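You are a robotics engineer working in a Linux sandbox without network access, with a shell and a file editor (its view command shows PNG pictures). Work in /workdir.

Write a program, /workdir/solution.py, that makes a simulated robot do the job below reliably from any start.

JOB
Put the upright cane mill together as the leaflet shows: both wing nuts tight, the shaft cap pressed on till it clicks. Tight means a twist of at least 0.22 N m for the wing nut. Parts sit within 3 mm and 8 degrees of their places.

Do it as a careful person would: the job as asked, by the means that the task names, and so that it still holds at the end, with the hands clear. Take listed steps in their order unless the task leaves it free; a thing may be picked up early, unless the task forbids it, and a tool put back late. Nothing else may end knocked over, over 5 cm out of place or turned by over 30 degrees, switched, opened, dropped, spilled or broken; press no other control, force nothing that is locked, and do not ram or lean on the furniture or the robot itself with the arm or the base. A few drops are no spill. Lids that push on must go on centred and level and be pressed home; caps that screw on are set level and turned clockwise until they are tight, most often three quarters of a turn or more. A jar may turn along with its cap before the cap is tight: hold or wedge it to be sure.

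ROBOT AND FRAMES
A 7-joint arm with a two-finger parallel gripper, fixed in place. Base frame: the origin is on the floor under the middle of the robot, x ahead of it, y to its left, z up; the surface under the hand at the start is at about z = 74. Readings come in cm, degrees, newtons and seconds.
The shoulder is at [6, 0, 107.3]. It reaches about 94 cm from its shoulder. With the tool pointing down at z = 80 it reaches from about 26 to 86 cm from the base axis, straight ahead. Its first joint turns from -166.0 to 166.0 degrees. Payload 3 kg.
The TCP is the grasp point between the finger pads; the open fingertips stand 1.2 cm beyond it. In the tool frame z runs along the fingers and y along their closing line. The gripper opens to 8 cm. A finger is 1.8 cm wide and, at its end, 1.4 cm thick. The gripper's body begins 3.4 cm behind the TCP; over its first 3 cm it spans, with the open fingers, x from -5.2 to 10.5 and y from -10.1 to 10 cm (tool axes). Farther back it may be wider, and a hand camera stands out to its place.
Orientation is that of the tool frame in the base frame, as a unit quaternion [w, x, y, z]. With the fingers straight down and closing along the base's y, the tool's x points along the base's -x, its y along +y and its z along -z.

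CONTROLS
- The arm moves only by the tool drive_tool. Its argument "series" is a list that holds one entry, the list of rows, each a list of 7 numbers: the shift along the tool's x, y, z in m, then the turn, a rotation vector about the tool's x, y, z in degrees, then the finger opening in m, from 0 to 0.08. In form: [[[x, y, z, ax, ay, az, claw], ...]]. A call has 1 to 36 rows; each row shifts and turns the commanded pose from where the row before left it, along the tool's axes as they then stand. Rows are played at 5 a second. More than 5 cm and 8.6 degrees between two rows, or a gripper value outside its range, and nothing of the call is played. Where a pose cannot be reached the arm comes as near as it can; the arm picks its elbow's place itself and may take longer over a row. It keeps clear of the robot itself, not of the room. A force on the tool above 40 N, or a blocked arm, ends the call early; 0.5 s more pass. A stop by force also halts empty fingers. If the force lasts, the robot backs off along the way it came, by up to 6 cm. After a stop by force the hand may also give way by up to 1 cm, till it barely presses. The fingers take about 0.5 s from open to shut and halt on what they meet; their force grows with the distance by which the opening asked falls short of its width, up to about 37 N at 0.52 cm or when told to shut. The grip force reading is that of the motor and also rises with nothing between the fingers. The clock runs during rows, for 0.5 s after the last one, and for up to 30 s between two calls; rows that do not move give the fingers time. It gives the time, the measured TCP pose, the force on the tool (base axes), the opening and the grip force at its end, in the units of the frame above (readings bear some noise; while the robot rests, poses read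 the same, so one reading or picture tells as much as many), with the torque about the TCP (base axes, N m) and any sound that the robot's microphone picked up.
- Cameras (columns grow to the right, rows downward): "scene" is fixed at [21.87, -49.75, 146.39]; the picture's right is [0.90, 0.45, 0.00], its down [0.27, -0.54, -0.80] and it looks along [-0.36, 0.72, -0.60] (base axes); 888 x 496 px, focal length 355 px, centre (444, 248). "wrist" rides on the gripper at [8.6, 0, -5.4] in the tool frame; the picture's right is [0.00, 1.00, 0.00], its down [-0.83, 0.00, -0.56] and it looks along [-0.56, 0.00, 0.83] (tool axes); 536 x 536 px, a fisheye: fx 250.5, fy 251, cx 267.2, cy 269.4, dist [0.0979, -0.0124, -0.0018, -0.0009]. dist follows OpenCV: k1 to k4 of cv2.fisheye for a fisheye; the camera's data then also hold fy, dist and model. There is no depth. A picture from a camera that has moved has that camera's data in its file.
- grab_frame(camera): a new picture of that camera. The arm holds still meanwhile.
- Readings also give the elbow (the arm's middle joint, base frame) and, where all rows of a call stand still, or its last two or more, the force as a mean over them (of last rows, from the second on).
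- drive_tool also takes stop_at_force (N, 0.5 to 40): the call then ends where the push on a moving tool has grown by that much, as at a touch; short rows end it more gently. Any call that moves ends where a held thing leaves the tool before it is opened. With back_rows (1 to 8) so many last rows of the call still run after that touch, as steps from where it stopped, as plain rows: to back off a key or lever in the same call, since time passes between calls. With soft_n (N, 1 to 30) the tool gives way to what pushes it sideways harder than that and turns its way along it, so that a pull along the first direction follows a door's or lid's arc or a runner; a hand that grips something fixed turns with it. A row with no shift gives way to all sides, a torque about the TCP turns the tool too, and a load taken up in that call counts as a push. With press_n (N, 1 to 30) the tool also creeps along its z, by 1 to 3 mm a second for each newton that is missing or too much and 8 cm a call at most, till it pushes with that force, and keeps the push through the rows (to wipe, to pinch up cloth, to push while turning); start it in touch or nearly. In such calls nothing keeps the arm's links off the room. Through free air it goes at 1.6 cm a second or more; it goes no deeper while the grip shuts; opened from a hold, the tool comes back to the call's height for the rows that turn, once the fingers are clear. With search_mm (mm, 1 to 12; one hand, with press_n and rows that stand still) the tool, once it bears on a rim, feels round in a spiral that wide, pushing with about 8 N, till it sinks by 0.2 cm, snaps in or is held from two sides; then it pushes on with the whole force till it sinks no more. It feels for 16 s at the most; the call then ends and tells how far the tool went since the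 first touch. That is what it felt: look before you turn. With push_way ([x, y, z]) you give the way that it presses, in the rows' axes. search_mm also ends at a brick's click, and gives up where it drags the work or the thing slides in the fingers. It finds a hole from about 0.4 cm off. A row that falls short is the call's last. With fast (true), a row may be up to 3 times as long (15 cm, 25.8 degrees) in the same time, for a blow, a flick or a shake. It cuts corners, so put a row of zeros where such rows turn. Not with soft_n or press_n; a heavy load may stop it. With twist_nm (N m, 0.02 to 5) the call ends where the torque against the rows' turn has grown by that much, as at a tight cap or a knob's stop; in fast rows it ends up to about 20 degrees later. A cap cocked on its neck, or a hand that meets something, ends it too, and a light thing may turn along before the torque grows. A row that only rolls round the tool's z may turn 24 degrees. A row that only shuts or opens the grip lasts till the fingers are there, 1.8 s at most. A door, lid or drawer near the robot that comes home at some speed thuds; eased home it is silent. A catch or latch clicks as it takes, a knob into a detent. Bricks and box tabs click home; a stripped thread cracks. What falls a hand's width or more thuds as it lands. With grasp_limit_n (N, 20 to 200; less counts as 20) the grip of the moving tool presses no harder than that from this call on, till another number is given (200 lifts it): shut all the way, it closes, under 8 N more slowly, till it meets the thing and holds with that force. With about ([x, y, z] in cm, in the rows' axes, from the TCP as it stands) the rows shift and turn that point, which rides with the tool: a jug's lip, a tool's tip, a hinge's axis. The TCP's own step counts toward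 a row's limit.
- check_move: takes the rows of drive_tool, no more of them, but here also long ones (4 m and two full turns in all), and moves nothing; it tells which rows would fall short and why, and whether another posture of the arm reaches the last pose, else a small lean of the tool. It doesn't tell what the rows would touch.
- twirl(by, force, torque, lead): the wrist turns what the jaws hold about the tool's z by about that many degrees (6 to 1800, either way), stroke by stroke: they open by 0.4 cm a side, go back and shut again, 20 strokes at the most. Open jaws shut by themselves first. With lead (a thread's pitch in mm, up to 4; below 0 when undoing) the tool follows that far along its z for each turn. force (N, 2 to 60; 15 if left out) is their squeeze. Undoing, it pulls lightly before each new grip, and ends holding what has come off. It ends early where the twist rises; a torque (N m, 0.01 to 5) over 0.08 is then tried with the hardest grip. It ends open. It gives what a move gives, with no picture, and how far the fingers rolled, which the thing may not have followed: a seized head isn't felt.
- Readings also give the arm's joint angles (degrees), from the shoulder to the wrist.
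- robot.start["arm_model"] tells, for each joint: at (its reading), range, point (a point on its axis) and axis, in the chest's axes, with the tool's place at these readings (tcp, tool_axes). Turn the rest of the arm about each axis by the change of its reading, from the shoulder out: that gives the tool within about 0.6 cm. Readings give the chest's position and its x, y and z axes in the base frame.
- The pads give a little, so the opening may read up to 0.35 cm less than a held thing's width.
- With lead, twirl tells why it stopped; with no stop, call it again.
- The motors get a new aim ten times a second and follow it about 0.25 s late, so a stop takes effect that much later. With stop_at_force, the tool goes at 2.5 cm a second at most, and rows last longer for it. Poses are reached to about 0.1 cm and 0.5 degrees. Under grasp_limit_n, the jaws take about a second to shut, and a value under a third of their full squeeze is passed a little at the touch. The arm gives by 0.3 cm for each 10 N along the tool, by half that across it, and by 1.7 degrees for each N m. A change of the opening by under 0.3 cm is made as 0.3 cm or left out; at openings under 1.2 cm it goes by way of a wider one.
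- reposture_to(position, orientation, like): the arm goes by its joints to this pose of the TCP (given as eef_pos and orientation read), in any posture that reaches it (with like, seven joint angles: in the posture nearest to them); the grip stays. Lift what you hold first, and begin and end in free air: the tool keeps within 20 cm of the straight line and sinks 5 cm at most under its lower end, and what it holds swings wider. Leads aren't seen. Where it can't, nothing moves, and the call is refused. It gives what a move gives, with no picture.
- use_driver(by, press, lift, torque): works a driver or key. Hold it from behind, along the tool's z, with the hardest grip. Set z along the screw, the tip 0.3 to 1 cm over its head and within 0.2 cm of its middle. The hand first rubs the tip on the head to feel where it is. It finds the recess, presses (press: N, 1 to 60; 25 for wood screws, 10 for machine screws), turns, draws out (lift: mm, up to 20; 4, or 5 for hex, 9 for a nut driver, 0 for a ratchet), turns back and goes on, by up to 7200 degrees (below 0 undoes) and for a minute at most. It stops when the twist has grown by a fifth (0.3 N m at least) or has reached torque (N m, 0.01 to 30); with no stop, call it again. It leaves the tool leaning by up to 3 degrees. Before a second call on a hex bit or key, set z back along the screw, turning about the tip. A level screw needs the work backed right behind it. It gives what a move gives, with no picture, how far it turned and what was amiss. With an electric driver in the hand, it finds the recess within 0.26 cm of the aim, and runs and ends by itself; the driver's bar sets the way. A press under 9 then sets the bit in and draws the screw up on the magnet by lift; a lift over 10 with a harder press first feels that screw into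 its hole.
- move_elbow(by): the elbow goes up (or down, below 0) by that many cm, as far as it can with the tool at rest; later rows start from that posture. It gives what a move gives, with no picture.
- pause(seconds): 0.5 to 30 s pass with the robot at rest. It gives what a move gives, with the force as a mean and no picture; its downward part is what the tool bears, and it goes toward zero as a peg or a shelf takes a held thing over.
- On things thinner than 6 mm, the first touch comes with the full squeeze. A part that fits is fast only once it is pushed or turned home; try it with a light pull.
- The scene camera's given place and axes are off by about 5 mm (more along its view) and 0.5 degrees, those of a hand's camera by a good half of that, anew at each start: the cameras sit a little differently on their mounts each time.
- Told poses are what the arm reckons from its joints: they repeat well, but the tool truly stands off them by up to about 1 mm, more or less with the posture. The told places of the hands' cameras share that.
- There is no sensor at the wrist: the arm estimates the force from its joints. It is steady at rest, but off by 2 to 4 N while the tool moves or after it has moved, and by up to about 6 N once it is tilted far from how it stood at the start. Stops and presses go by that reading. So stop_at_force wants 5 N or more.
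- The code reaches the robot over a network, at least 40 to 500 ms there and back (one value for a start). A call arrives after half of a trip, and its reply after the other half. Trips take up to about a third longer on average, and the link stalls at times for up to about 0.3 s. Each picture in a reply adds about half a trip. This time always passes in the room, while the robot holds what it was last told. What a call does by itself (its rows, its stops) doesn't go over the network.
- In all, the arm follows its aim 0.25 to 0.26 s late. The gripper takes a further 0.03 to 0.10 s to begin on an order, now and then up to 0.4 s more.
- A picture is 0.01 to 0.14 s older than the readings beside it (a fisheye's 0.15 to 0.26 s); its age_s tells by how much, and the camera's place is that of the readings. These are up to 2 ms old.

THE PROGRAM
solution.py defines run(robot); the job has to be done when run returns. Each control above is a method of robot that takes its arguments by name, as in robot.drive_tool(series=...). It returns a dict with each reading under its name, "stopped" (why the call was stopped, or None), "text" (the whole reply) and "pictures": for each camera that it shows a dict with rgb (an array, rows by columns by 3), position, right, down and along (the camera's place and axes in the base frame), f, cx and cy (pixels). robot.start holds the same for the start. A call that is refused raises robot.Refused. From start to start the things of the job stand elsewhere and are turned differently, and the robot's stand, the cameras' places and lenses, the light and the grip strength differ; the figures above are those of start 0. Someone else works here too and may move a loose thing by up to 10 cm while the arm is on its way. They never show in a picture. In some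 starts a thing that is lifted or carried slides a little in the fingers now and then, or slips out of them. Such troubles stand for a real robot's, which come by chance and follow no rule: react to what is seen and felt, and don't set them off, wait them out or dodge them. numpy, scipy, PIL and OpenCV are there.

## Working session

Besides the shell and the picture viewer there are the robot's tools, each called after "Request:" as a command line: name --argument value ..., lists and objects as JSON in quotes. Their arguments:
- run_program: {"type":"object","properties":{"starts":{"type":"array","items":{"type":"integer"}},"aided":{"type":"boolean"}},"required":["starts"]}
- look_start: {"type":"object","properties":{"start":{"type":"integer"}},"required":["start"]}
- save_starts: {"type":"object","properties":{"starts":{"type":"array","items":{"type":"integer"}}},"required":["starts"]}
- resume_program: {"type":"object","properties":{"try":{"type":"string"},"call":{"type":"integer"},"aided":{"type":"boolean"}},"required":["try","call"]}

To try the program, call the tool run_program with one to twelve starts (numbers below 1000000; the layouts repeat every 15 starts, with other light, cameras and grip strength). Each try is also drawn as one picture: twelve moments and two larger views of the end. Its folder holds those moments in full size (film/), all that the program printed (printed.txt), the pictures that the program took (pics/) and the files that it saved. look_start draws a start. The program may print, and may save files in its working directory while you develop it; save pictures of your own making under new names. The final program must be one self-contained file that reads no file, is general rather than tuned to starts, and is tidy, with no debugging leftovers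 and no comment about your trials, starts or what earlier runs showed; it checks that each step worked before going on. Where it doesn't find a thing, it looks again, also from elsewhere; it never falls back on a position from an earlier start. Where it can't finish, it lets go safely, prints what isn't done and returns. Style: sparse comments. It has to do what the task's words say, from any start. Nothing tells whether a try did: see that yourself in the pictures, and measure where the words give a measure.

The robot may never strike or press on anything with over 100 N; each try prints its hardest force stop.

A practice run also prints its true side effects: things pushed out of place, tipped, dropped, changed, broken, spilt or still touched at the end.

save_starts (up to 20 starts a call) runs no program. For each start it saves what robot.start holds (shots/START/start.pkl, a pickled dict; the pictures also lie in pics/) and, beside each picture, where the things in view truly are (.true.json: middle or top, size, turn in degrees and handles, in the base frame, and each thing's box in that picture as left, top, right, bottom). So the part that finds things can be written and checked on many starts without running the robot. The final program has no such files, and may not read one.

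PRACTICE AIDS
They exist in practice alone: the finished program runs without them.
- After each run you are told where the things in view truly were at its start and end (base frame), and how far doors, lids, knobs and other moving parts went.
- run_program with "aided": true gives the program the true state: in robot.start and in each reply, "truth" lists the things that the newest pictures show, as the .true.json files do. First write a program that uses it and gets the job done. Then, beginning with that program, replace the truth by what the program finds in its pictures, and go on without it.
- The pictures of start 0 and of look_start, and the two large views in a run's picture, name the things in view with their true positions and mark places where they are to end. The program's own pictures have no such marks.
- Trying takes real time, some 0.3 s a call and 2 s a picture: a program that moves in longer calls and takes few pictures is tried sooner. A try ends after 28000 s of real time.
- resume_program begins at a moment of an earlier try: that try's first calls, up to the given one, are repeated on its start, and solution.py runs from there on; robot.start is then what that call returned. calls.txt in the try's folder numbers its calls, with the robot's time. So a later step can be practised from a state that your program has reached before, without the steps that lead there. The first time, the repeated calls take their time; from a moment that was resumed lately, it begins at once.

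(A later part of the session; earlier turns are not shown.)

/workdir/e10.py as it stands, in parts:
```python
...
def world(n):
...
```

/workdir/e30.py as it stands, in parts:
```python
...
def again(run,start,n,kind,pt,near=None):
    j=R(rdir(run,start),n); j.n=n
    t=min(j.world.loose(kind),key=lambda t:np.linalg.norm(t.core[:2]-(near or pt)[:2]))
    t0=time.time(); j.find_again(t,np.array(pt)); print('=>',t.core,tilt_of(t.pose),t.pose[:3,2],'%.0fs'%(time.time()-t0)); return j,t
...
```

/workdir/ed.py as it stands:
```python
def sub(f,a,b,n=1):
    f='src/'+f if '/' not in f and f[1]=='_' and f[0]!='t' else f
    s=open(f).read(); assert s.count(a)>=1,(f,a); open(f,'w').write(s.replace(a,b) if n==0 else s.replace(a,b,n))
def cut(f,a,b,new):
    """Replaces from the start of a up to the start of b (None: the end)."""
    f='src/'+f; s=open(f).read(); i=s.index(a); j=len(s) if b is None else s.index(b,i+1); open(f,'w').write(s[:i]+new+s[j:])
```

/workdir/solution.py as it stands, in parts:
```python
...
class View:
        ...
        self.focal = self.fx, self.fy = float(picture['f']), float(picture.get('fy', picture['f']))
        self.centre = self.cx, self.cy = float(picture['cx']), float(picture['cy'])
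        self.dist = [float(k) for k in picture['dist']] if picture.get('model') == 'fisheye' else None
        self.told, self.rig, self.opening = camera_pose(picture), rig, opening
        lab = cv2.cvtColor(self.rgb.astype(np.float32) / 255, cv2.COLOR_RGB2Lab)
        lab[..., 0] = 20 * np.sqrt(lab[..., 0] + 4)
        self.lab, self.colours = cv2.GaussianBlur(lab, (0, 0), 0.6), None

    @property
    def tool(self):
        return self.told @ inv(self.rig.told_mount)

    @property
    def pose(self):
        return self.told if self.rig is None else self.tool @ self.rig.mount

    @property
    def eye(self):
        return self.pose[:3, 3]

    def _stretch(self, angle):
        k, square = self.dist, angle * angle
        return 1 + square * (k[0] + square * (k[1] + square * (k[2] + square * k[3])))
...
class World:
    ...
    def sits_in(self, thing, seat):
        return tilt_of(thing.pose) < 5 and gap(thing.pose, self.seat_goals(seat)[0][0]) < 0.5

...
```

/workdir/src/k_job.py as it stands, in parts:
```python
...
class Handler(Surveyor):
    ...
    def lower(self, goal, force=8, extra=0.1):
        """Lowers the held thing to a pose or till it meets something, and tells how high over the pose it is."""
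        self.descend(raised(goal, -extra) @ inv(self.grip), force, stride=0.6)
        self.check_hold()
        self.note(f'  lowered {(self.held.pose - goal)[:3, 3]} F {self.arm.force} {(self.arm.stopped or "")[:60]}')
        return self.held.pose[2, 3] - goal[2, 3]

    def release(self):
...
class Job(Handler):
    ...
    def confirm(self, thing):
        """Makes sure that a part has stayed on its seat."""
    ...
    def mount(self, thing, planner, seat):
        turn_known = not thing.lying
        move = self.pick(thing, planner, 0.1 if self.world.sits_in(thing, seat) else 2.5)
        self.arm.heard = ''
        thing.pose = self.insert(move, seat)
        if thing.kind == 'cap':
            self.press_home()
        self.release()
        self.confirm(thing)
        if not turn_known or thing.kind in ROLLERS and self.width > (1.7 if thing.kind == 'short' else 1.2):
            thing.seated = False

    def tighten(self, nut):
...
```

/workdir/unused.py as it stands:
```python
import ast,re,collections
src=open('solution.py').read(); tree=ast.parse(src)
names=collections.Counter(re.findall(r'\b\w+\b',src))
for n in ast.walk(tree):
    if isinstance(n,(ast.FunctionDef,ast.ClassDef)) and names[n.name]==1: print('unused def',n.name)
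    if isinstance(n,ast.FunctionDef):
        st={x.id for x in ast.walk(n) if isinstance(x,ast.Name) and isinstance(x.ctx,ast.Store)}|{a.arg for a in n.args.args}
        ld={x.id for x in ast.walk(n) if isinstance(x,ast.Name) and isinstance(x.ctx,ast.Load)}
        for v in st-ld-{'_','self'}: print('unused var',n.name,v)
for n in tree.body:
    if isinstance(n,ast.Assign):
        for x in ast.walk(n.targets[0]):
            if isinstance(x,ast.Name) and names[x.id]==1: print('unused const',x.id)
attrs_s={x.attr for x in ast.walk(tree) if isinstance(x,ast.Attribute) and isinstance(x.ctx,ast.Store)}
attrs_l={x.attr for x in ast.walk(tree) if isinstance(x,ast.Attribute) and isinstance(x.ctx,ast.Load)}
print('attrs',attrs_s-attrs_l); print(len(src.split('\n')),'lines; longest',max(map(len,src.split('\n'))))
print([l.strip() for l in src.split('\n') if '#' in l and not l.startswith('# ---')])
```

```bash
cd /workdir && grep -n "heard" src/*.py; sed -n '/^class Arm/,$p' src/e_arm.py; grep -h -o "heard: [a-z ,]*" runs/*/log.txt | sort | uniq -c | sort -rn
```

```text
src/e_arm.py:97:        self.robot, self.kin, self.heard = robot, Kinematics(start), ''
src/e_arm.py:111:        self.heard += ''.join(line for line in self.text.split('\n') if line.startswith('heard'))
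src/k_job.py:325:            if 'snap' not in arm.heard:
src/k_job.py:327:                self.note(f'  pressed {force} z {(arm.tool @ self.grip)[2, 3] - TABLE:.2f} F {arm.force} {arm.heard}')
src/k_job.py:328:        if 'snap' not in arm.heard:
src/k_job.py:336:        self.note(f'  confirm {(T - thing.pose)[:3, 3]} {wrap(yaw_of(T) - yaw_of(thing.pose)):.1f} {share:.2f} {self.arm.heard} view {getattr(views[0], "n", 0)}')
src/k_job.py:349:        self.arm.heard = ''
class Arm:
    def __init__(self, robot, start):
        self.robot, self.kin, self.heard = robot, Kinematics(start), ''
        self.read(start)
        self.claw = self.opening
        self.mounts = [inv(self.tool) @ camera_pose(start['pictures']['wrist'])]
        self.told_mount = self.mount = self.mounts[0]
        self.tone = None

    def read(self, reply):
        w, x, y, z = reply['orientation']
        self.tool = shift(reply['eef_pos'])
        self.tool[:3, :3] = Rotation.from_quat([x, y, z, w]).as_matrix()
        self.joints, self.opening = np.array(reply['joint angles']), reply['grip_width']
        self.force, self.torque = np.array(reply['contact_force']), np.array(reply['torque'])
        self.stopped, self.text = reply['stopped'], reply['text']
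        self.heard += ''.join(line for line in self.text.split('\n') if line.startswith('heard'))

    def look(self):
        picture = self.robot.grab_frame(camera='wrist')['pictures']['wrist']
        self.mounts.append(inv(self.tool) @ camera_pose(picture))
        return View(picture, self, self.opening)

    def average_mount(self):
        """Takes the noise of the pose readings out of the camera's told place on the tool."""
        mean = shift(np.mean([T[:3, 3] for T in self.mounts], 0))
        mean[:3, :3] = Rotation.from_matrix([T[:3, :3] for T in self.mounts]).mean().as_matrix()
        self.told_mount = self.mount = mean

    def play(self, poses, claw=None, **options):
        """Drives through the poses and tells whether it got to the end."""
        self.claw = float(np.clip(self.claw if claw is None else claw, 0, 8))
        rows = []
        for A, B in zip([self.tool, *poses], poses):
            step = inv(A) @ B
            rows.append([*map(float, np.round([*step[:3, 3] / 100, *rotvec(step)], 7)), self.claw / 100])
        for i in range(0, len(rows), 36):
            try:
                self.read(self.robot.drive_tool(series=[rows[i:i + 36]], **options))
            except self.robot.Refused as refusal:
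                raise Trouble(f'a move was refused: {refusal}')
            if self.stopped:
                return False
        return True

    @staticmethod
    def segment(A, B, stride=4.0, swing=8.0):
        rows = max(gap(A, B) / stride, angle_between(A, B) / swing)
        return [between(A, B, t) for t in eased(int(rows * 1.35) + 1)]

    def line(self, T, stride=4.0, swing=8.0, rest=0, **options):
        return self.play(self.segment(self.tool, T, stride, swing) + [T] * rest, **options)

    def follow(self, path, stride=3.6, swing=7.0, rest=1, **options):
        """Drives along the poses at an even pace, gently at both ends."""
        path = [*path, path[-1]]
        steps = [max(gap(A, B) / stride, angle_between(A, B) / swing, 1e-3)
                 for A, B in zip(path, path[1:])]
        marks = np.concatenate([[0], np.cumsum(steps)])
        count = int(marks[-1]) + 3
        pace = np.minimum(1, (np.minimum(np.arange(count), np.arange(count)[::-1]) + 1) / 3)
        poses = []
        for at in np.cumsum(pace) / pace.sum() * marks[-1]:
            k = min(np.searchsorted(marks, at, 'right') - 1, len(steps) - 1)
            poses.append(between(path[k], path[k + 1], (at - marks[k]) / steps[k]))
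        return self.play(poses + [path[-1]] * rest, **options)

    def settle(self, T, within=0.035, tries=4):
        """Small corrections against the friction of the joints."""
        for k in range(tries):
            turn = angle_between(self.tool, T)
            if flat_gap(self.tool, T) < within and gap(self.tool, T) < 3 * within and turn < 0.8:
                break
            goal = between(self.tool, T, 1.0 if k == 0 or gap(self.tool, T) > 0.3 else 0.7)
            if turn < 0.5:
                goal[:3, :3] = self.tool[:3, :3]
            if not self.line(goal, 1.5):
                return False
        return gap(self.tool, T) < 0.3

    def raise_elbow(self):
        try:
            self.read(self.robot.move_elbow(by=30))
        except self.robot.Refused as refusal:
            raise Trouble(f'a move was refused: {refusal}')

    def grip(self, opening, **options):
        self.play([self.tool], opening, **options)

    def roll(self, angle, **options):
        count = int(abs(angle) / 20) + 1
        return self.play([self.tool @ rz(angle * (k + 1) / count) for k in range(count)], **options)

     85 heard: snap
     44 heard: snap view 
     36 heard: thud
      6 heard: thud, thud
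      2 heard: pop
      1 heard: thud, thud, thud
      1 heard: thud, thud view 
```

```bash
cd /workdir && grep -h "heard: snap'" runs/*/log.txt | grep -o "\] \[[^]]*\]" | awk '{print int($NF)}' | sort | uniq -c | head; cat > /tmp/p.py <<'E'
from ed import sub
sub('e_arm.py', """    def look(self):
        picture""", """    @property
    def clicked(self):
        \"\"\"Whether a part was heard to snap on, and not to pop off again.\"\"\"
        return self.heard.rfind('snap') > self.heard.rfind('pop')

    def look(self):
        picture""")
sub('k_job.py', "            if 'snap' not in arm.heard:\n", "            if not arm.clicked:\n")
sub('k_job.py', "        if 'snap' not in arm.heard:\n            raise", "        if not arm.clicked:\n            raise")
sub('k_job.py', "        return self.held.pose[2, 3] - goal[2, 3]\n", "        return 0.0 if self.held.kind == 'cap' and self.arm.clicked else self.held.pose[2, 3] - goal[2, 3]\n")
sub('k_job.py', """        self.confirm(thing)
        if not turn_known""", """        self.confirm(thing)
        if thing.kind == 'cap':
            thing.seated = self.arm.clicked and (thing.seated or self.world.sits_in(thing, seat))
        if not turn_known""")
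E
PYTHONPATH=. python3 /tmp/p.py; ./build.sh; awk 'length>136 {print FILENAME": "FNR": "length": "$0}' solution.py; cat build.sh strip.py
```

```text
      5 0
     11 95
     29 96
solution.py: 1023: 144:             turned = Rotation.from_rotvec(random.normal(0, 0.3 * shrink * (look.size > 1.55), tried.shape)) * turns[np.arange(len(tried)) // 12]
solution.py: 1697: 138:         costs = np.maximum(0, 13 - room) / 4 + np.maximum(0, np.abs(reach - 58) - 8) / 8 + np.linalg.norm(spots - thing.core, axis=1) / 60
#!/bin/bash
cd /workdir; cat src/[a-y]_*.py > core.py; python3 strip.py
import re,ast,sys
s=open('core.py').read()+open('src/z_run.py').read()
s=s.replace("""
    def note(self, text):
        pass
""","")
s=re.sub(r"(?m)^ *self\.note\(.*\)\n","",s)
s=re.sub(r"(?m)^.*  # dev\n","",s)
ast.parse(s); assert 'note' not in s and 'getattr' not in s
open('solution.py','w').write(s)
```

```bash
cd /workdir && grep -h "heard: snap'" runs/*/log.txt | grep -v " 9[56]\.[0-9 ]*\]" | cut -c1-200; sed -n 1015,1030p solution.py; grep -n '#' solution.py | cut -c1-170; sed -n 1,30p solution.py
```

```text
    def anyhow(self, kind, point):
        """The best way for this kind of thing to hang or lean near a point in space."""
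        look, shape, random = LOOKS[kind], SHAPES[kind], np.random.default_rng(0)
        views, turns = best_views(self.views, point, self.known, 3), Rotation.random(160, random_state=0)
        places, found = np.tile(point, (len(turns), 1)), []
        for shrink in (1, 0.7, 0.4, 0.2):
            tried = np.repeat(places, 12, 0) + random.normal(0, 0.4 * look.size * shrink, (12 * len(turns), 3))
            turned = Rotation.from_rotvec(random.normal(0, 0.3 * shrink * (look.size > 1.55), tried.shape)) * turns[np.arange(len(tried)) // 12]
            poses = np.tile(np.eye(4), (len(tried), 1, 1))
            poses[:, :3, :3], poses[:, :3, 3] = turned.as_matrix(), tried - turned.apply(look.core)
            scores = self.match(kind, poses, views)
            best = scores.reshape(-1, 12).argmax(1) + np.arange(0, len(tried), 12)
            places, turns = tried[best], turned[best]
        for T in poses[best[np.argsort(-scores[best])[:100 if look.size < 1.55 else 20]]]:
            found.append(fit(shape, T, views, (1, 1, 1, 1.5, 1.5, 1.5), (7, 5, 3), self.known, pivot=look.core))
18:# ---------------------------------------------------------------- geometry
255:# ---------------------------------------------------------------- the parts and the hand
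440:# ---------------------------------------------------------------- pictures and model fitting
686:# ---------------------------------------------------------------- finding the things
692:# A rest is a tilt about x and a roll about y. Rests come in groups that are tried together, the usual one first.
1069:# ---------------------------------------------------------------- the arm
1261:# ---------------------------------------------------------------- planning
1263:LINK_RADIUS = 6.3  # with about 1.5 to spare
1424:# ---------------------------------------------------------------- ways to hold the parts
1581:# ---------------------------------------------------------------- the work place
1876:# ---------------------------------------------------------------- looking round
2135:# ---------------------------------------------------------------- moving the parts
2370:# ---------------------------------------------------------------- the job
"""Assembles the upright cane mill. Lengths are in cm, angles in degrees, poses are 4x4 matrices."""
import collections
import contextlib
import copy
import functools
import itertools

import cv2
import numpy as np
from scipy import ndimage
from scipy.spatial import ConvexHull, cKDTree
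from scipy.spatial.transform import Rotation

EX, EY, UP = np.eye(3)
TOOL_DOWN = np.diag([-1.0, 1.0, -1.0, 1.0])


# ---------------------------------------------------------------- geometry

def unit(v):
    v = np.asarray(v, float)
    return v / (np.linalg.norm(v, axis=-1, keepdims=True) + 1e-12)


def shift(*xyz):
    T = np.eye(4)
    T[:3, 3] = xyz[0] if len(xyz) == 1 else xyz
    return T
```

```bash
cd /workdir && cat > /tmp/p.py <<'E'
from ed import sub
sub('d_find.py', """            turned = Rotation.from_rotvec(random.normal(0, 0.3 * shrink * (look.size > 1.55), tried.shape)) * turns[np.arange(len(tried)) // 12]
""", """            nudges = Rotation.from_rotvec(random.normal(0, 0.3 * shrink * (look.size > 1.55), tried.shape))
            turned = nudges * turns[np.arange(len(tried)) // 12]
""")
sub('h_world.py', """        costs = np.maximum(0, 13 - room) / 4 + np.maximum(0, np.abs(reach - 58) - 8) / 8 + np.linalg.norm(spots - thing.core, axis=1) / 60
""", """        way = np.linalg.norm(spots - thing.core, axis=1)
        costs = np.maximum(0, 13 - room) / 4 + np.maximum(0, np.abs(reach - 58) - 8) / 8 + way / 60
""")
E
PYTHONPATH=. python3 /tmp/p.py; ./build.sh; python3 unused.py; python3 -m pyflakes solution.py 2>&1 | head; grep -n "print(\|open(\|pickle\|truth\|sleep" solution.py; grep -n '"""' solution.py | cut -c1-150 | head -150; cp solution.py final_a.py
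```

```text
attrs set()
2659 lines; longest 136
['# A rest is a tilt about x and a roll about y. Rests come in groups that are tried together, the usual one first.', 'LINK_RADIUS = 6.3  # with about 1.5 to spare']
python3.13: No module named pyflakes
2655:        print(f'Stopped: {trouble}')
2658:    print('Not done: ' + ', '.join(undone) if undone else 'The mill is assembled.')
1:"""Assembles the upright cane mill. Lengths are in cm, angles in degrees, poses are 4x4 matrices."""
121:    """A convex body."""
136:    """A union of convex bodies with the edges that a camera sees on it."""
159:        """one and other are the (radial, axial) normals of the faces that meet there."""
175:        """The edges of a flat face; its corners go counter-clockwise."""
194:        """The planes, centres and radii of all the bodies."""
223:        """Points all over the surface."""
234:        """Points, tangents and tags of the edges and silhouettes seen from eye."""
278:    """x runs to the right as seen from the spout, which lies on the -y side."""
364:    """The hub's foot is the origin; the arm runs along x."""
392:    """The finger on the +y side, its pad's face at y = 0."""
401:    """The edges of the two pads with the fingers wide open."""
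419:    """All that is fixed to the tool, apart from the fingers."""
450:    """One picture. A wrist picture follows rig.mount, the calibrated place of the camera on the tool."""
523:        """The way that the colour changes, as a vector at twice its angle; its length is under 127."""
545:    """For each edge point: its miss in pixels, the miss's gradient in space, and a weight."""
565:    """The share of the visible edges that the pictures show; near pictures count for more."""
581:    """Moves a pose onto the edges in the pictures and tells what share of them it explains.
584:    """
611:    """Searches round a pose for the one whose edges run most like those in the pictures.
614:    """
641:    """Shifts the camera's mount so that the finger pads lie where the mean of the pictures shows them."""
650:    """Fits the wrist camera's mount together with the poses of [shape, pose] things that stand level."""
726:        """Whether it rests squarely on one of its sides."""
736:        """Whether it has to be set upright before it can go in."""
754:    """Redness, blueness and brightness on a log scale."""
760:    """The commonest bright colour under the camera."""
779:    """How well each pixel agrees with each colour, from 0 to 255."""
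818:    """The pose on the floor z = 0 with the thing's core over the origin."""
825:    """Points of a thing that show its colour, and points beside it that do not."""
846:    """The nearest pictures that show a point."""
853:    """Over 0 where a roller's shaft goes on past the tip of a short one."""
859:    """Fits a thing anew to close pictures, its turn too; doubt is how far off it may be. Gives the edges' share."""
874:    """What a set of pictures says about the colours in space, given the things already known."""
877:        """cells is a grid of points on the table; things are looked for over the allowed ones."""
888:        """Marks the pixels that a thing explains: those of its own colours, and its blurred outline."""
897:        """The colour and its weight in one picture."""
908:        """From 1 where all pictures show the colour to 0 where none does."""
922:        """Where most of the thing's colour is left unexplained."""
940:        """The pose near a spot that covers most of the thing's colour."""
955:        """How deep a thing would reach into the known ones or the table; below 0 it would float."""
961:        """The share of the points that lie beside the table; its far side is not known."""
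967:        """A thing at that pose, scored by its colour, its edges and how well it would rest and show there."""
984:        """A roller's colour shows poorly how it lies or leans, so its edges are asked too."""
994:        """The best way for this kind of thing to rest on a level floor at the spot."""
1009:        """The point in space that shows most of the thing's colour unexplained, or None."""
1017:        """The best way for this kind of thing to hang or lean near a point in space."""
1041:        """The best way for this kind of thing to stand in a place or up to that far over it."""
1050:        """The likeliest things of one kind, or rollers of both; some may be missing."""
1073:    """A step did not go as planned."""
1077:    """Works on whole batches of joint angles or poses."""
1088:        """Tool poses, and the points and axes of the joints."""
1101:        """Joint angles for the poses, and how awkward each is (inf: out of reach)."""
1136:        """Like inverse, but tries other wrist postures where the first one is awkward."""
1152:        """Centres of balls that hold the wrist and the forearm."""
1183:        """Whether a part was heard to snap on, and not to pop off again."""
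1192:        """Takes the noise of the pose readings out of the camera's told place on the tool."""
1198:        """Drives through the poses and tells whether it got to the end."""
1222:        """Drives along the poses at an even pace, gently at both ends."""
1236:        """Small corrections against the friction of the joints."""
1268:    """Distances from many points to several convex bodies at once."""
1296:        """Clearances of the hand's body and of the fingers; solid counts the gap between the fingers as filled."""
1327:    """Rates tool poses that are come at from straight above; equal poses are rated once."""
1339:        """Exact for the rated poses, at most that for the others."""
1346:        """Tells whether there was anything new to work out."""
1364:    """The index of the cheapest choice and its cost; a leg is (stances, the stance of each choice)."""
1373:    """The indices of the few cheapest stances."""
1382:    """Poses and joints straight up from T, drawn in toward the shoulder where the reach runs out."""
1400:    """Tool poses that lead up, across and down again; start and goal are (pose, joints)."""
1435:    """A tool pose in a part's frame with the pads' middle at that point; a pitch over 0 lowers the camera's side."""
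1448:    """Grasps whose pads stay above the height floor."""
1457:    """Grasps across the wing tips of a nut that lies on them; the pads reach down to the table."""
1469:    """Grasps across the drum or the shaft of a roller that does not stand."""
1481:    """Rough grasps along the axis of a lying nut, good enough to move it on the table."""
1495:    """Rough grasps that close along a level axis, so that the thing can be turned about it."""
1506:    """Rough grasps with a level closing line, for a thing that lies anyhow; the two pads should face each other's touch."""
1527:    """Poses in which the shut fingertips rest on top of a thing."""
1548:    """Leaning poses beside a thing, from which the open fingers can move in round it and draw it out."""
1607:    """A standing roller topples at a touch, so the hand keeps clear of a stouter shape."""
1620:    """The thing turned the shortest way to that tilt, on the floor z = 0 with its core over the origin."""
1627:    """The things on the table and the plans to move them. A goal is a pair of a pose and its cost."""
1641:        """The frame and all that is on it."""
1682:        """The empty seats of the step in hand."""
1693:        """Roomy places on the table and their costs."""
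1708:        """Pairs of a pose on the table for tipped(thing, tilt) and its cost."""
1714:        """The work place as it will be when the turn of a seat has come."""
1726:        """The cheapest way to take a thing to one of the goals, or None."""
1774:        """A planner that takes a thing to a spare place from where it can go on to its seat."""
1790:        """A planner that turns a fallen thing a quarter turn toward upright; the crank goes back on its rest."""
1812:        """A planner that takes a thing however it can and lays it on a spare place, much as it lay."""
1822:        """The cheapest way to put the held thing on the table, if need be from a little above it."""
1829:        """The cost of taking a thing up if it lay at that pose."""
1835:        """A planner that slides a thing over the table to where it has more room."""
1863:        """A planner that draws a thing out from under the tray; its grasp is the pose to set out from."""
1881:    """The bearing of the dark green parts as seen from the shoulder, or None."""
1890:    """Moves the hand through free air and keeps the picture of the work place up to date."""
1938:        """Close pictures of a point from different sides."""
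2036:        """Looks closer at doubtful finds, and from elsewhere for missing ones."""
2052:        """How much of the thing's colour a picture shows in its place, or None if that is hidden."""
2064:        """Looks for a thing that has been moved or has fallen, first near a point and then all over the table."""
2094:        """Adds close pictures of a find and gives the best account of it."""
2110:        """The best find on the table, on the rack or on the mill, or None."""
2130:        """After a fall, looks whether the parts round about are still in their places."""
2140:    """Takes parts up and puts them down."""
2143:        """Hovers over a thing until the pictures agree with the plan for it, and gives that plan."""
2164:        """The lowest pose over T that leaves some room."""
2170:        """Fits a thing anew. Gives it or a neighbour if that is not where it was."""
2182:        """Brings the open fingers round a thing in the way that the planner likes best, and gives that plan."""
2229:        """Slides a thing along the table under the shut fingertips."""
2244:        """Takes a thing from the side and draws it out along the table."""
2266:        """Goes down to a pose; a stop by force counts as a touch only if it comes again at once."""
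2289:        """Measures how the held thing sits in the fingers; tells whether it has slid."""
2307:        """Brings the held thing to that height over a goal; gives the plan as it then stands and a picture."""
2328:        """Lowers the held thing to a pose or till it meets something, and tells how high over the pose it is."""
2355:        """Frees the hand after a step that went wrong."""
2380:        """The goal as this picture shows it, going by the part that takes the held one or else by the frame."""
2403:        """Turns the held part on its seat to the goal's turn."""
2409:        """Puts the held part on its seat. Where a hexagon does not take, it tries other turns."""
2449:        """Makes sure that a part has stayed on its seat."""
2476:        """Turns a wing nut by its body, half a turn at a time."""
2518:        """The (cost, thing, action, planner) that bring a thing to a better place, in a list that may be empty."""
2534:        """Ways to get at a thing that is hard to take: to move it, or to move a neighbour."""
2545:        """The (cost, thing, action, planner) that brings a seat nearest to being filled, or None."""
2575:        """Moves aside the parts that the hand could not get at once the mill stands taller."""
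2587:        """Takes off what has fallen onto the mill, unless it can go straight to an open seat."""
2630:        """Puts down what is still in the hand and takes the hand away from the mill."""
2636:        """Lowers the held thing till it rests on something, and opens the fingers."""
```

Request:
run_program --starts '[133,134,135,136,137,138,139,140,141,142,143,144]'

```text
start 133: the program ran to its end; ended at 1287 s after 583 calls; force stops 0; side effects: none; picture: runs/042_start133/film.png
truly, at the start (base frame, cm): bronze bush middle [52.1, -16.2, 75.1], turned -73.0 degrees; bronze bush middle [51.2, -23.6, 75.1], turned -102.0 degrees; bronze bush middle [45.9, -14.5, 75.1], turned 96.0 degrees; bronze bush middle [40.7, -11.4, 75.1], turned 24.0 degrees; bronze bush middle [67.9, -18.8, 75.1], turned -134.0 degrees; bronze bush middle [60.0, -19.1, 75.1], turned 136.0 degrees; short roller middle [69.2, 60.3, 80.5], turned -112.0 degrees; black gear middle [80.2, -19.2, 75.1], turned 131.0 degrees; long drive roller middle [78.1, 15.2, 79.5], turned -112.0 degrees; black gear middle [69.6, -11.9, 75.1], turned -178.0 degrees; short roller middle [69.8, 51.2, 80.5], turned 69.0 degrees; black gear middle [52.0, -1.5, 75.1], turned 47.0 degrees; green bridge plate middle [44.3, 19.3, 74.7], turned -115.0 degrees; red crank middle [47.2, 47.2, 81.4], turned -86.0 degrees; wing nut middle [62.0, -3.5, 74.7], turned -88.0 degrees; wing nut middle [40.8, -24.5, 74.7], turned 82.0 degrees
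truly, at the end (base frame, cm): bronze bush middle [61.9, 24.1, 89.9], turned 74.0 degrees; bronze bush middle [62.0, 19.0, 89.9], turned -75.0 degrees; bronze bush middle [62.0, 13.9, 89.9], turned -42.0 degrees; short roller middle [62.0, 14.0, 84.9], turned -86.0 degrees; black gear middle [62.0, 14.0, 87.5], turned -26.0 degrees; long drive roller middle [62.0, 19.0, 87.0], turned 90.0 degrees; black gear middle [61.9, 24.1, 87.5], turned 155.0 degrees; short roller middle [61.9, 24.1, 84.9], turned -26.0 degrees; black gear middle [62.0, 19.0, 87.5], turned 91.0 degrees; green bridge plate middle [62.0, 19.0, 89.5], turned -90.0 degrees; red crank middle [62.0, 11.5, 95.6], turned -90.0 degrees; wing nut middle [62.0, 30.5, 91.4], turned -48.0 degrees; wing nut middle [62.0, 7.5, 91.4], turned -175.0 degrees; black shaft cap middle [62.0, 19.0, 95.5], turned -138.0 degrees
The mill is assembled.

start 134: the program ran to its end; ended at 1243 s after 627 calls; force stops 0; side effects: none; picture: runs/042_start134/film.png
truly, at the start (base frame, cm): bronze bush middle [57.8, 6.8, 75.1], turned 27.0 degrees; bronze bush middle [48.3, 13.2, 75.1], turned -58.0 degrees; bronze bush middle [58.1, 39.8, 75.1], turned -31.0 degrees; bronze bush middle [60.9, 13.3, 75.1], turned 11.0 degrees; bronze bush middle [37.4, 22.2, 75.1], turned -97.0 degrees; bronze bush middle [76.8, 25.4, 75.1], turned 170.0 degrees; short roller middle [28.1, 41.5, 80.5], turned -17.0 degrees; black gear middle [61.2, 46.7, 75.1], turned -146.0 degrees; long drive roller middle [29.1, 56.7, 82.8], turned 169.0 degrees; black gear middle [59.8, 25.5, 75.1], turned 62.0 degrees; short roller middle [27.6, 81.9, 80.5], turned 123.0 degrees; black gear middle [85.5, 28.6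, 75.1], turned -173.0 degrees; green bridge plate middle [9.8, 48.4, 74.7], turned 134.0 degrees; red crank middle [10.2, 59.1, 81.4], turned -45.0 degrees; wing nut middle [49.2, 58.8, 74.7], turned -178.0 degrees; wing nut middle [70.3, 19.9, 74.7], turned 67.0 degrees
truly, at the end (base frame, cm): bronze bush middle [41.0, 46.7, 89.9], turned -51.0 degrees; bronze bush middle [44.5, 43.1, 89.9], turned 62.0 degrees; bronze bush middle [37.4, 50.2, 89.9], turned -29.0 degrees; short roller middle [37.5, 50.2, 84.9], turned 140.0 degrees; black gear middle [41.0, 46.7, 87.5], turned -46.0 degrees; long drive roller middle [41.0, 46.7, 87.0], turned 75.0 degrees; black gear middle [37.4, 50.2, 87.5], turned -160.0 degrees; short roller middle [44.5, 43.1, 84.9], turned -99.0 degrees; black gear middle [44.5, 43.1, 87.5], turned 21.0 degrees; green bridge plate middle [41.0, 46.6, 89.5], turned 135.0 degrees; red crank middle [46.3, 41.4, 95.6], turned -45.0 degrees; wing nut middle [32.9, 54.8, 91.4], turned -31.0 degrees; wing nut middle [49.2, 38.5, 91.4], turned -158.0 degrees; black shaft cap middle [41.0, 46.7, 95.5], turned 114.0 degrees
The mill is assembled.

start 135: the program ran to its end; ended at 1817 s after 763 calls; force stops 0; side effects: none; picture: runs/042_start135/film.png
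truly, at the start (base frame, cm): bronze bush middle [50.0, 19.4, 75.1], turned 155.0 degrees; bronze bush middle [54.4, 37.8, 75.1], turned -163.0 degrees; bronze bush middle [47.4, 36.8, 75.1], turned 148.0 degrees; bronze bush middle [63.4, 36.5, 75.1], turned -157.0 degrees; bronze bush middle [39.3, 24.0, 75.1], turned 60.0 degrees; bronze bush middle [61.7, 48.5, 75.1], turned -165.0 degrees; short roller middle [8.0, 56.7, 80.5], turned -68.0 degrees; black gear middle [79.6, 32.8, 75.1], turned 66.0 degrees; long drive roller middle [6.5, 85.0, 82.6], turned -46.0 degrees; black gear middle [53.7, 26.0, 75.1], turned -114.0 degrees; short roller middle [31.1, 82.5, 80.5], turned -112.0 degrees; black gear middle [69.0, 23.0, 75.1], turned 21.0 degrees; green bridge plate middle [35.0, 37.9, 74.7], turned -46.0 degrees; red crank middle [10.2, 66.2, 81.4], turned -45.0 degrees; wing nut middle [46.5, 64.8, 74.7], turned -139.0 degrees; wing nut middle [58.9, 18.0, 74.7], turned -138.0 degrees
truly, at the end (base frame, cm): bronze bush middle [41.0, 53.7, 89.9], turned 146.0 degrees; bronze bush middle [37.4, 57.3, 89.9], turned 1.0 degrees; bronze bush middle [44.6, 50.1, 89.9], turned 121.0 degrees; short roller middle [37.4, 57.3, 84.9], turned 83.0 degrees; black gear middle [44.6, 50.0, 87.5], turned -161.0 degrees; long drive roller middle [41.0, 53.7, 87.0], turned 75.0 degrees; black gear middle [41.0, 53.7, 87.5], turned -45.0 degrees; short roller middle [44.6, 50.1, 84.9], turned -40.0 degrees; black gear middle [37.4, 57.4, 87.5], turned -160.0 degrees; green bridge plate middle [41.0, 53.8, 89.5], turned -45.0 degrees; red crank middle [46.3, 48.3, 95.6], turned -45.0 degrees; wing nut middle [32.9, 61.9, 91.4], turned 27.0 degrees; wing nut middle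 [49.1, 45.6, 91.4], turned -152.0 degrees; black shaft cap middle [41.1, 53.7, 95.5], turned -133.0 degrees
The mill is assembled.

start 136: the program ran to its end; ended at 1022 s after 561 calls; force stops 0; side effects: none; picture: runs/042_start136/film.png
truly, at the start (base frame, cm): bronze bush middle [53.1, 11.3, 75.1], turned -94.0 degrees; bronze bush middle [65.9, 19.0, 75.1], turned -31.0 degrees; bronze bush middle [76.7, 27.5, 75.1], turned 42.0 degrees; bronze bush middle [65.6, 29.5, 75.1], turned 146.0 degrees; bronze bush middle [61.2, 1.8, 75.1], turned -109.0 degrees; bronze bush middle [47.4, 56.5, 75.1], turned -4.0 degrees; short roller middle [38.9, 61.9, 80.5], turned 64.0 degrees; black gear middle [56.6, 34.8, 75.1], turned 62.0 degrees; long drive roller middle [38.2, 77.7, 76.4], turned -39.0 degrees; black gear middle [72.5, 7.1, 75.1], turned 77.0 degrees; short roller middle [10.8, 48.8, 80.5], turned -90.0 degrees; black gear middle [64.1, 40.0, 75.1], turned -38.0 degrees; green bridge plate middle [33.3, 31.3, 74.7], turned 127.0 degrees; red crank middle [13.6, 62.1, 81.4], turned -39.0 degrees; wing nut middle [52.9, 25.6, 74.7], turned 69.0 degrees; wing nut middle [60.3, 25.0, 74.7], turned -62.0 degrees
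truly, at the end (base frame, cm): bronze bush middle [44.6, 43.1, 89.9], turned 30.0 degrees; bronze bush middle [37.4, 50.3, 89.9], turned -10.0 degrees; bronze bush middle [41.0, 46.7, 89.9], turned -131.0 degrees; short roller middle [37.3, 50.3, 84.9], turned 140.0 degrees; black gear middle [41.0, 46.7, 87.5], turned 134.0 degrees; long drive roller middle [41.0, 46.8, 87.0], turned -165.0 degrees; black gear middle [44.5, 43.1, 87.5], turned 20.0 degrees; short roller middle [44.5, 43.1, 84.9], turned 80.0 degrees; black gear middle [37.4, 50.3, 87.5], turned -161.0 degrees; green bridge plate middle [41.0, 46.7, 89.5], turned 135.0 degrees; red crank middle [46.3, 41.4, 95.6], turned -45.0 degrees; wing nut middle [49.2, 38.5, 91.4], turned -145.0 degrees; wing nut middle [32.9, 54.8, 91.4], turned 4.0 degrees; black shaft cap middle [41.0, 46.8, 95.5], turned 51.0 degrees
The mill is assembled.

start 137: the program ran to its end; ended at 1289 s after 615 calls; force stops 1, the hardest at 40 N; side effects: none; picture: runs/042_start137/film.png
truly, at the start (base frame, cm): bronze bush middle [52.2, -52.2, 75.1], turned -150.0 degrees; bronze bush middle [55.0, -24.3, 75.1], turned 143.0 degrees; bronze bush middle [38.9, -74.3, 75.1], turned 35.0 degrees; bronze bush middle [34.7, -49.0, 75.1], turned 22.0 degrees; bronze bush middle [15.1, -55.7, 75.1], turned -94.0 degrees; bronze bush middle [23.3, -52.4, 75.1], turned 0.0 degrees; short roller middle [86.2, -26.9, 80.5], turned 59.0 degrees; black gear middle [40.5, -42.3, 75.1], turned 115.0 degrees; long drive roller middle [80.0, -32.8, 76.4], turned 16.0 degrees; black gear middle [69.1, -40.6, 75.1], turned -59.0 degrees; short roller middle [63.8, -0.5, 80.5], turned -127.0 degrees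; black gear middle [35.8, -61.9, 75.1], turned 144.0 degrees; green bridge plate middle [40.3, -27.2, 74.7], turned -130.0 degrees; red crank middle [74.7, -2.6, 81.4], turned -136.0 degrees; wing nut middle [53.6, -59.1, 74.7], turned -137.0 degrees; wing nut middle [50.5, -70.1, 74.7], turned -138.0 degrees
truly, at the end (base frame, cm): bronze bush middle [57.2, -37.5, 89.9], turned 164.0 degrees; bronze bush middle [60.9, -33.9, 89.9], turned -76.0 degrees; bronze bush middle [64.4, -30.3, 89.9], turned 145.0 degrees; short roller middle [57.2, -37.5, 84.9], turned 169.0 degrees; black gear middle [60.9, -33.9, 87.5], turned -135.0 degrees; long drive roller middle [60.9, -33.9, 87.0], turned -75.0 degrees; black gear middle [64.4, -30.2, 87.5], turned 109.0 degrees; short roller middle [64.4, -30.2, 84.9], turned -11.0 degrees; black gear middle [57.2, -37.5, 87.5], turned -71.0 degrees; green bridge plate middle [60.8, -33.9, 89.5], turned 45.0 degrees; red crank middle [55.5, -39.2, 95.6], turned -135.0 degrees; wing nut middle [52.7, -42.1, 91.4], turned 135.0 degrees; wing nut middle [69.0, -25.8, 91.4], turned -72.0 degrees; black shaft cap middle [60.9, -33.9, 95.5], turned 102.0 degrees
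The mill is assembled.

start 138: the program ran to its end; ended at 1067 s after 561 calls; force stops 0; side effects: none; picture: runs/042_start138/film.png
truly, at the start (base frame, cm): bronze bush middle [43.8, 18.6, 75.1], turned 163.0 degrees; bronze bush middle [50.8, 9.7, 75.1], turned -57.0 degrees; bronze bush middle [50.0, 0.8, 75.1], turned 18.0 degrees; bronze bush middle [48.6, 44.2, 75.1], turned -47.0 degrees; bronze bush middle [67.1, 17.5, 75.1], turned 12.0 degrees; bronze bush middle [59.1, 12.1, 75.1], turned 156.0 degrees; short roller middle [47.9, 54.2, 80.5], turned 1.0 degrees; black gear middle [71.1, -1.3, 75.1], turned 125.0 degrees; long drive roller middle [27.5, 47.7, 82.7], turned -168.0 degrees; black gear middle [66.0, 33.2, 75.1], turned -2.0 degrees; short roller middle [33.3, 59.0, 80.5], turned 162.0 degrees; black gear middle [75.0, 12.2, 75.1], turned 133.0 degrees; green bridge plate middle [26.2, 27.4, 74.7], turned -48.0 degrees; red crank middle [10.2, 52.0, 81.4], turned -45.0 degrees; wing nut middle [76.6, 29.7, 74.7], turned 117.0 degrees; wing nut middle [62.0, 1.0, 74.7], turned 69.0 degrees
truly, at the end (base frame, cm): bronze bush middle [44.6, 36.1, 89.9], turned 120.0 degrees; bronze bush middle [41.0, 39.7, 89.9], turned -23.0 degrees; bronze bush middle [37.4, 43.3, 89.9], turned 93.0 degrees; short roller middle [37.4, 43.3, 84.9], turned 79.0 degrees; black gear middle [44.6, 36.0, 87.5], turned 19.0 degrees; long drive roller middle [41.0, 39.7, 87.0], turned 15.0 degrees; black gear middle [41.0, 39.6, 87.5], turned 134.0 degrees; short roller middle [44.6, 36.1, 84.9], turned 20.0 degrees; black gear middle [37.4, 43.3, 87.5], turned -161.0 degrees; green bridge plate middle [41.0, 39.6,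 89.5], turned -45.0 degrees; red crank middle [46.4, 34.4, 95.6], turned -45.0 degrees; wing nut middle [32.9, 47.7, 91.4], turned -25.0 degrees; wing nut middle [49.1, 31.5, 91.4], turned -135.0 degrees; black shaft cap middle [41.0, 39.7, 95.5], turned 95.0 degrees
The mill is assembled.

start 139: the program ran to its end; ended at 1202 s after 569 calls; force stops 1, the hardest at 40 N; side effects: none; picture: runs/042_start139/film.png
truly, at the start (base frame, cm): bronze bush middle [65.2, 3.0, 75.1], turned -153.0 degrees; bronze bush middle [54.2, 18.1, 75.1], turned 114.0 degrees; bronze bush middle [56.6, 28.2, 75.1], turned 100.0 degrees; bronze bush middle [41.4, 26.4, 75.1], turned -58.0 degrees; bronze bush middle [69.5, 10.0, 75.1], turned -84.0 degrees; bronze bush middle [61.0, 9.7, 75.1], turned 24.0 degrees; short roller middle [15.3, 83.7, 80.5], turned -156.0 degrees; black gear middle [43.0, 15.1, 75.1], turned 128.0 degrees; long drive roller middle [58.9, 48.4, 82.6], turned 111.0 degrees; black gear middle [79.0, 16.2, 75.1], turned -113.0 degrees; short roller middle [32.9, 80.5, 80.5], turned 114.0 degrees; black gear middle [64.5, 20.5, 75.1], turned -7.0 degrees; green bridge plate middle [26.0, 31.9, 74.7], turned -40.0 degrees; red crank middle [6.1, 55.6, 81.4], turned -40.0 degrees; wing nut middle [75.4, 23.2, 74.7], turned -2.0 degrees; wing nut middle [33.6, 38.4, 74.7], turned 108.0 degrees
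truly, at the end (base frame, cm): bronze bush middle [41.0, 46.7, 89.9], turned 38.0 degrees; bronze bush middle [44.6, 43.1, 89.9], turned -151.0 degrees; bronze bush middle [37.4, 50.3, 89.9], turned 112.0 degrees; short roller middle [37.4, 50.3, 84.9], turned 138.0 degrees; black gear middle [41.0, 46.7, 87.5], turned 134.0 degrees; long drive roller middle [41.0, 46.7, 87.0], turned -45.0 degrees; black gear middle [44.5, 43.1, 87.5], turned -161.0 degrees; short roller middle [44.6, 43.1, 84.9], turned -161.0 degrees; black gear middle [37.4, 50.3, 87.5], turned 19.0 degrees; green bridge plate middle [41.0, 46.7, 89.5], turned 135.0 degrees; red crank middle [46.2, 41.4, 95.6], turned -45.0 degrees; wing nut middle [32.9, 54.8, 91.4], turned -1.0 degrees; wing nut middle [49.2, 38.5, 91.4], turned -141.0 degrees; black shaft cap middle [41.0, 46.7, 95.5], turned -120.0 degrees
The mill is assembled.

start 140: the program ran to its end; ended at 1042 s after 587 calls; force stops 0; side effects: none; picture: runs/042_start140/film.png
truly, at the start (base frame, cm): bronze bush middle [49.1, 44.5, 75.1], turned -68.0 degrees; bronze bush middle [59.8, 44.5, 75.1], turned 72.0 degrees; bronze bush middle [64.8, 26.9, 75.1], turned -158.0 degrees; bronze bush middle [45.1, 23.0, 75.1], turned 177.0 degrees; bronze bush middle [55.2, 36.1, 75.1], turned -40.0 degrees; bronze bush middle [43.2, 30.8, 75.1], turned -54.0 degrees; short roller middle [17.3, 58.0, 80.5], turned -133.0 degrees; black gear middle [67.3, 49.0, 75.1], turned 42.0 degrees; long drive roller middle [-8.8, 65.6, 82.6], turned 138.0 degrees; black gear middle [52.7, 17.4, 75.1], turned -153.0 degrees; short roller middle [20.7, 80.1, 80.5], turned 103.0 degrees; black gear middle [48.6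, 56.6, 75.1], turned 170.0 degrees; green bridge plate middle [18.1, 43.4, 74.7], turned -41.0 degrees; red crank middle [-0.4, 69.7, 81.4], turned -45.0 degrees; wing nut middle [35.5, 31.9, 74.7], turned -36.0 degrees; wing nut middle [35.3, 22.2, 74.7], turned 126.0 degrees
truly, at the end (base frame, cm): bronze bush middle [26.8, 60.9, 89.9], turned -111.0 degrees; bronze bush middle [30.3, 57.3, 89.9], turned -81.0 degrees; bronze bush middle [34.0, 53.7, 89.9], turned -30.0 degrees; short roller middle [26.8, 60.9, 84.9], turned -41.0 degrees; black gear middle [34.0, 53.7, 87.5], turned 19.0 degrees; long drive roller middle [30.4, 57.3, 87.0], turned 134.0 degrees; black gear middle [30.4, 57.3, 87.5], turned -44.0 degrees; short roller middle [34.0, 53.7, 84.9], turned -159.0 degrees; black gear middle [26.8, 60.9, 87.5], turned -161.0 degrees; green bridge plate middle [30.4, 57.3, 89.5], turned -45.0 degrees; red crank middle [35.6, 51.9, 95.6], turned -46.0 degrees; wing nut middle [38.5, 49.1, 91.4], turned -119.0 degrees; wing nut middle [22.3, 65.4, 91.4], turned 33.0 degrees; black shaft cap middle [30.4, 57.3, 95.5], turned -38.0 degrees
The mill is assembled.

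start 141: the program ran to its end; ended at 1324 s after 629 calls; force stops 0; side effects: none; picture: runs/042_start141/film.png
truly, at the start (base frame, cm): bronze bush middle [55.0, 12.5, 75.1], turned 154.0 degrees; bronze bush middle [57.3, 29.2, 75.1], turned -178.0 degrees; bronze bush middle [53.9, 38.3, 75.1], turned -165.0 degrees; bronze bush middle [46.3, 17.2, 75.1], turned 99.0 degrees; bronze bush middle [50.1, 8.2, 75.1], turned 131.0 degrees; bronze bush middle [47.9, 29.9, 75.1], turned 156.0 degrees; short roller middle [29.8, 78.1, 80.5], turned -11.0 degrees; black gear middle [36.7, 36.7, 75.1], turned 26.0 degrees; long drive roller middle [29.2, 67.8, 82.6], turned -51.0 degrees; black gear middle [62.0, 6.3, 75.1], turned 171.0 degrees; short roller middle [16.7, 84.0, 80.5], turned 99.0 degrees; black gear middle [78.5, 26.7, 75.1], turned 43.0 degrees; green bridge plate middle [26.7, 33.8, 74.7], turned -39.0 degrees; red crank middle [3.5, 55.7, 81.4], turned -40.0 degrees; wing nut middle [61.9, 50.0, 74.7], turned 71.0 degrees; wing nut middle [65.4, 36.1, 74.7], turned -44.0 degrees
truly, at the end (base frame, cm): bronze bush middle [33.9, 53.9, 89.9], turned -29.0 degrees; bronze bush middle [37.4, 50.3, 89.9], turned 120.0 degrees; bronze bush middle [41.1, 46.6, 89.9], turned 90.0 degrees; short roller middle [33.9, 53.9, 84.9], turned -40.0 degrees; black gear middle [37.4, 50.3, 87.5], turned 133.0 degrees; long drive roller middle [37.4, 50.3, 87.0], turned -105.0 degrees; black gear middle [33.8, 53.9, 87.5], turned -160.0 degrees; short roller middle [41.1, 46.5, 84.9], turned -156.0 degrees; black gear middle [41.1, 46.5, 87.5], turned 19.0 degrees; green bridge plate middle [37.4, 50.3, 89.5], turned 135.0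 degrees; red crank middle [42.7, 45.0, 95.6], turned -45.0 degrees; wing nut middle [45.6, 42.1, 91.4], turned -120.0 degrees; wing nut middle [29.3, 58.3, 91.4], turned 0.0 degrees; black shaft cap middle [37.4, 50.3, 95.5], turned -73.0 degrees
The mill is assembled.

start 142: the program ran to its end; ended at 1463 s after 738 calls; force stops 0; side effects: none; picture: runs/042_start142/film.png
truly, at the start (base frame, cm): bronze bush middle [37.7, -12.4, 75.1], turned 85.0 degrees; bronze bush middle [55.0, -35.2, 75.1], turned -15.0 degrees; bronze bush middle [62.3, -27.5, 75.1], turned 110.0 degrees; bronze bush middle [45.7, 0.3, 75.1], turned -78.0 degrees; bronze bush middle [50.7, 10.0, 75.1], turned 8.0 degrees; bronze bush middle [71.8, -30.3, 75.1], turned -9.0 degrees; short roller middle [47.3, 18.6, 80.5], turned -17.0 degrees; black gear middle [50.1, -10.4, 75.1], turned -119.0 degrees; long drive roller middle [66.6, 58.4, 82.6], turned -65.0 degrees; black gear middle [69.8, -14.6, 75.1], turned 104.0 degrees; short roller middle [67.9, 50.9, 76.4], turned -89.0 degrees; black gear middle [38.0, -5.2, 75.1], turned -60.0 degrees; green bridge plate middle [37.5, 15.8, 74.7], turned -84.0 degrees; red crank middle [42.1, 47.1, 81.4], turned -89.0 degrees; wing nut middle [34.9, -19.0, 74.7], turned -172.0 degrees; wing nut middle [63.4, -3.3, 74.7], turned 164.0 degrees
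truly, at the end (base frame, cm): bronze bush middle [57.0, 14.0, 89.9], turned -102.0 degrees; bronze bush middle [57.0, 19.2, 89.9], turned 142.0 degrees; bronze bush middle [56.9, 8.9, 89.9], turned 176.0 degrees; short roller middle [57.0, 19.1, 84.9], turned 95.0 degrees; black gear middle [57.0, 14.0, 87.5], turned -90.0 degrees; long drive roller middle [57.0, 14.0, 87.0], turned 89.0 degrees; black gear middle [57.0, 19.2, 87.5], turned 155.0 degrees; short roller middle [56.9, 8.9, 84.9], turned -26.0 degrees; black gear middle [56.9, 8.8, 87.5], turned -26.0 degrees; green bridge plate middle [56.9, 14.0, 89.5], turned -90.0 degrees; red crank middle [57.0, 6.5, 95.6], turned -91.0 degrees; wing nut middle [57.0, 25.5, 91.4], turned -157.0 degrees; wing nut middle [57.0, 2.5, 91.4], turned -152.0 degrees; black shaft cap middle [57.0, 14.0, 95.5], turned 159.0 degrees
The mill is assembled.

start 143: the program ran to its end; ended at 1742 s after 800 calls; force stops 2, the hardest at 40 N; side effects: none; picture: runs/042_start143/film.png
truly, at the start (base frame, cm): bronze bush middle [40.8, 0.5, 75.1], turned 173.0 degrees; bronze bush middle [41.1, -23.4, 75.1], turned -28.0 degrees; bronze bush middle [74.6, -26.3, 75.1], turned 12.0 degrees; bronze bush middle [48.1, -33.1, 75.1], turned 124.0 degrees; bronze bush middle [48.8, -19.1, 75.1], turned -122.0 degrees; bronze bush middle [58.1, -14.8, 75.1], turned 180.0 degrees; short roller middle [76.3, 34.1, 80.5], turned -68.0 degrees; black gear middle [49.0, -11.0, 75.1], turned -146.0 degrees; long drive roller middle [39.6, 19.0, 82.6], turned -111.0 degrees; black gear middle [68.3, -4.9, 75.1], turned -19.0 degrees; short roller middle [72.6, 19.9, 80.5], turned -12.0 degrees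; black gear middle [59.1, -6.5, 75.1], turned -126.0 degrees; green bridge plate middle [48.6, 8.9, 74.7], turned 91.0 degrees; red crank middle [45.7, 46.2, 81.4], turned -93.0 degrees; wing nut middle [68.7, 10.0, 74.7], turned 7.0 degrees; wing nut middle [79.2, -11.4, 74.7], turned -87.0 degrees
truly, at the end (base frame, cm): bronze bush middle [62.0, 8.9, 89.9], turned 76.0 degrees; bronze bush middle [62.1, 14.0, 89.9], turned -108.0 degrees; bronze bush middle [62.1, 19.1, 89.9], turned -135.0 degrees; short roller middle [62.1, 19.1, 84.9], turned 35.0 degrees; black gear middle [62.1, 19.1, 87.5], turned -25.0 degrees; long drive roller middle [62.1, 14.0, 87.0], turned -151.0 degrees; black gear middle [62.0, 8.9, 87.5], turned -25.0 degrees; short roller middle [62.0, 8.9, 84.9], turned -85.0 degrees; black gear middle [62.1, 14.0, 87.5], turned -90.0 degrees; green bridge plate middle [62.0, 14.0, 89.5], turned -90.0 degrees; red crank middle [62.0, 6.5, 95.6], turned -90.0 degrees; wing nut middle [62.0, 2.5, 91.4], turned -132.0 degrees; wing nut middle [62.0, 25.5, 91.4], turned -61.0 degrees; black shaft cap middle [62.1, 14.0, 95.5], turned -14.0 degrees
The mill is assembled.

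start 144: the program ran to its end; ended at 1056 s after 598 calls; force stops 0; side effects: none; picture: runs/042_start144/film.png
truly, at the start (base frame, cm): bronze bush middle [64.8, -5.7, 75.1], turned -107.0 degrees; bronze bush middle [70.9, 0.8, 75.1], turned -43.0 degrees; bronze bush middle [50.2, -8.2, 75.1], turned 5.0 degrees; bronze bush middle [58.7, -21.1, 75.1], turned 86.0 degrees; bronze bush middle [71.7, -15.4, 75.1], turned 75.0 degrees; bronze bush middle [79.5, 22.9, 75.1], turned -125.0 degrees; short roller middle [85.5, 33.7, 80.5], turned -56.0 degrees; black gear middle [57.8, -13.2, 75.1], turned 59.0 degrees; long drive roller middle [50.2, 47.0, 82.6], turned -138.0 degrees; black gear middle [71.6, -7.1, 75.1], turned 10.0 degrees; short roller middle [60.7, 29.9, 80.5], turned 2.0 degrees; black gear middle [81.1, -9.8, 75.1], turned -74.0 degrees; green bridge plate middle [50.9, 19.4, 74.7], turned -87.0 degrees; red crank middle [62.6, 52.8, 81.4], turned -74.0 degrees; wing nut middle [73.8, -23.5, 74.7], turned 46.0 degrees; wing nut middle [87.5, -20.0, 74.7], turned -100.0 degrees
truly, at the end (base frame, cm): bronze bush middle [72.0, 19.0, 89.9], turned -105.0 degrees; bronze bush middle [72.1, 24.1, 89.9], turned -132.0 degrees; bronze bush middle [72.0, 13.9, 89.9], turned 164.0 degrees; short roller middle [72.0, 13.9, 84.9], turned 34.0 degrees; black gear middle [72.1, 19.0, 87.5], turned -91.0 degrees; long drive roller middle [72.1, 19.0, 87.0], turned -150.0 degrees; black gear middle [72.0, 24.2, 87.5], turned 154.0 degrees; short roller middle [72.0, 24.1, 84.9], turned 154.0 degrees; black gear middle [72.0, 13.9, 87.5], turned 155.0 degrees; green bridge plate middle [72.0, 19.0, 89.5], turned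 -90.0 degrees; red crank middle [72.0, 11.4, 95.5], turned -90.0 degrees; wing nut middle [72.0, 30.5, 91.4], turned -14.0 degrees; wing nut middle [72.0, 7.5, 91.4], turned 151.0 degrees; black shaft cap middle [72.1, 18.9, 95.5], turned 145.0 degrees
The mill is assembled.
```

```bash
cd /workdir; cmp solution.py final_a.py && echo same; ls runs/042_start143; head -5 runs/042_start143/calls.txt | cut -c1-300; for d in runs/042_start*; do echo "$d left:$(grep -c 'left the tool' $d/calls.txt) thud:$(grep -c thud $d/calls.txt) snap:$(grep -c snap $d/calls.txt) pop:$(grep -c pop $d/calls.txt) limit:$(grep -c 'passed its limit' $d/calls.txt)"; done
```

```text
same
calls.txt
film
film.png
pics
printed.txt
solution.py
1 3.0 s drive_tool
2 3.1 s grab_frame
3 5.9 s drive_tool
4 6.0 s grab_frame
5 8.8 s drive_tool
runs/042_start133 left:0 thud:0 snap:0 pop:0 limit:0
runs/042_start134 left:0 thud:0 snap:0 pop:0 limit:0
runs/042_start135 left:0 thud:0 snap:0 pop:0 limit:0
runs/042_start136 left:0 thud:0 snap:0 pop:0 limit:0
runs/042_start137 left:0 thud:0 snap:0 pop:0 limit:0
runs/042_start138 left:0 thud:0 snap:0 pop:0 limit:0
runs/042_start139 left:0 thud:0 snap:0 pop:0 limit:0
runs/042_start140 left:0 thud:0 snap:0 pop:0 limit:0
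runs/042_start141 left:0 thud:0 snap:0 pop:0 limit:0
runs/042_start142 left:0 thud:0 snap:0 pop:0 limit:0
runs/042_start143 left:0 thud:0 snap:0 pop:0 limit:0
runs/042_start144 left:0 thud:0 snap:0 pop:0 limit:0
```

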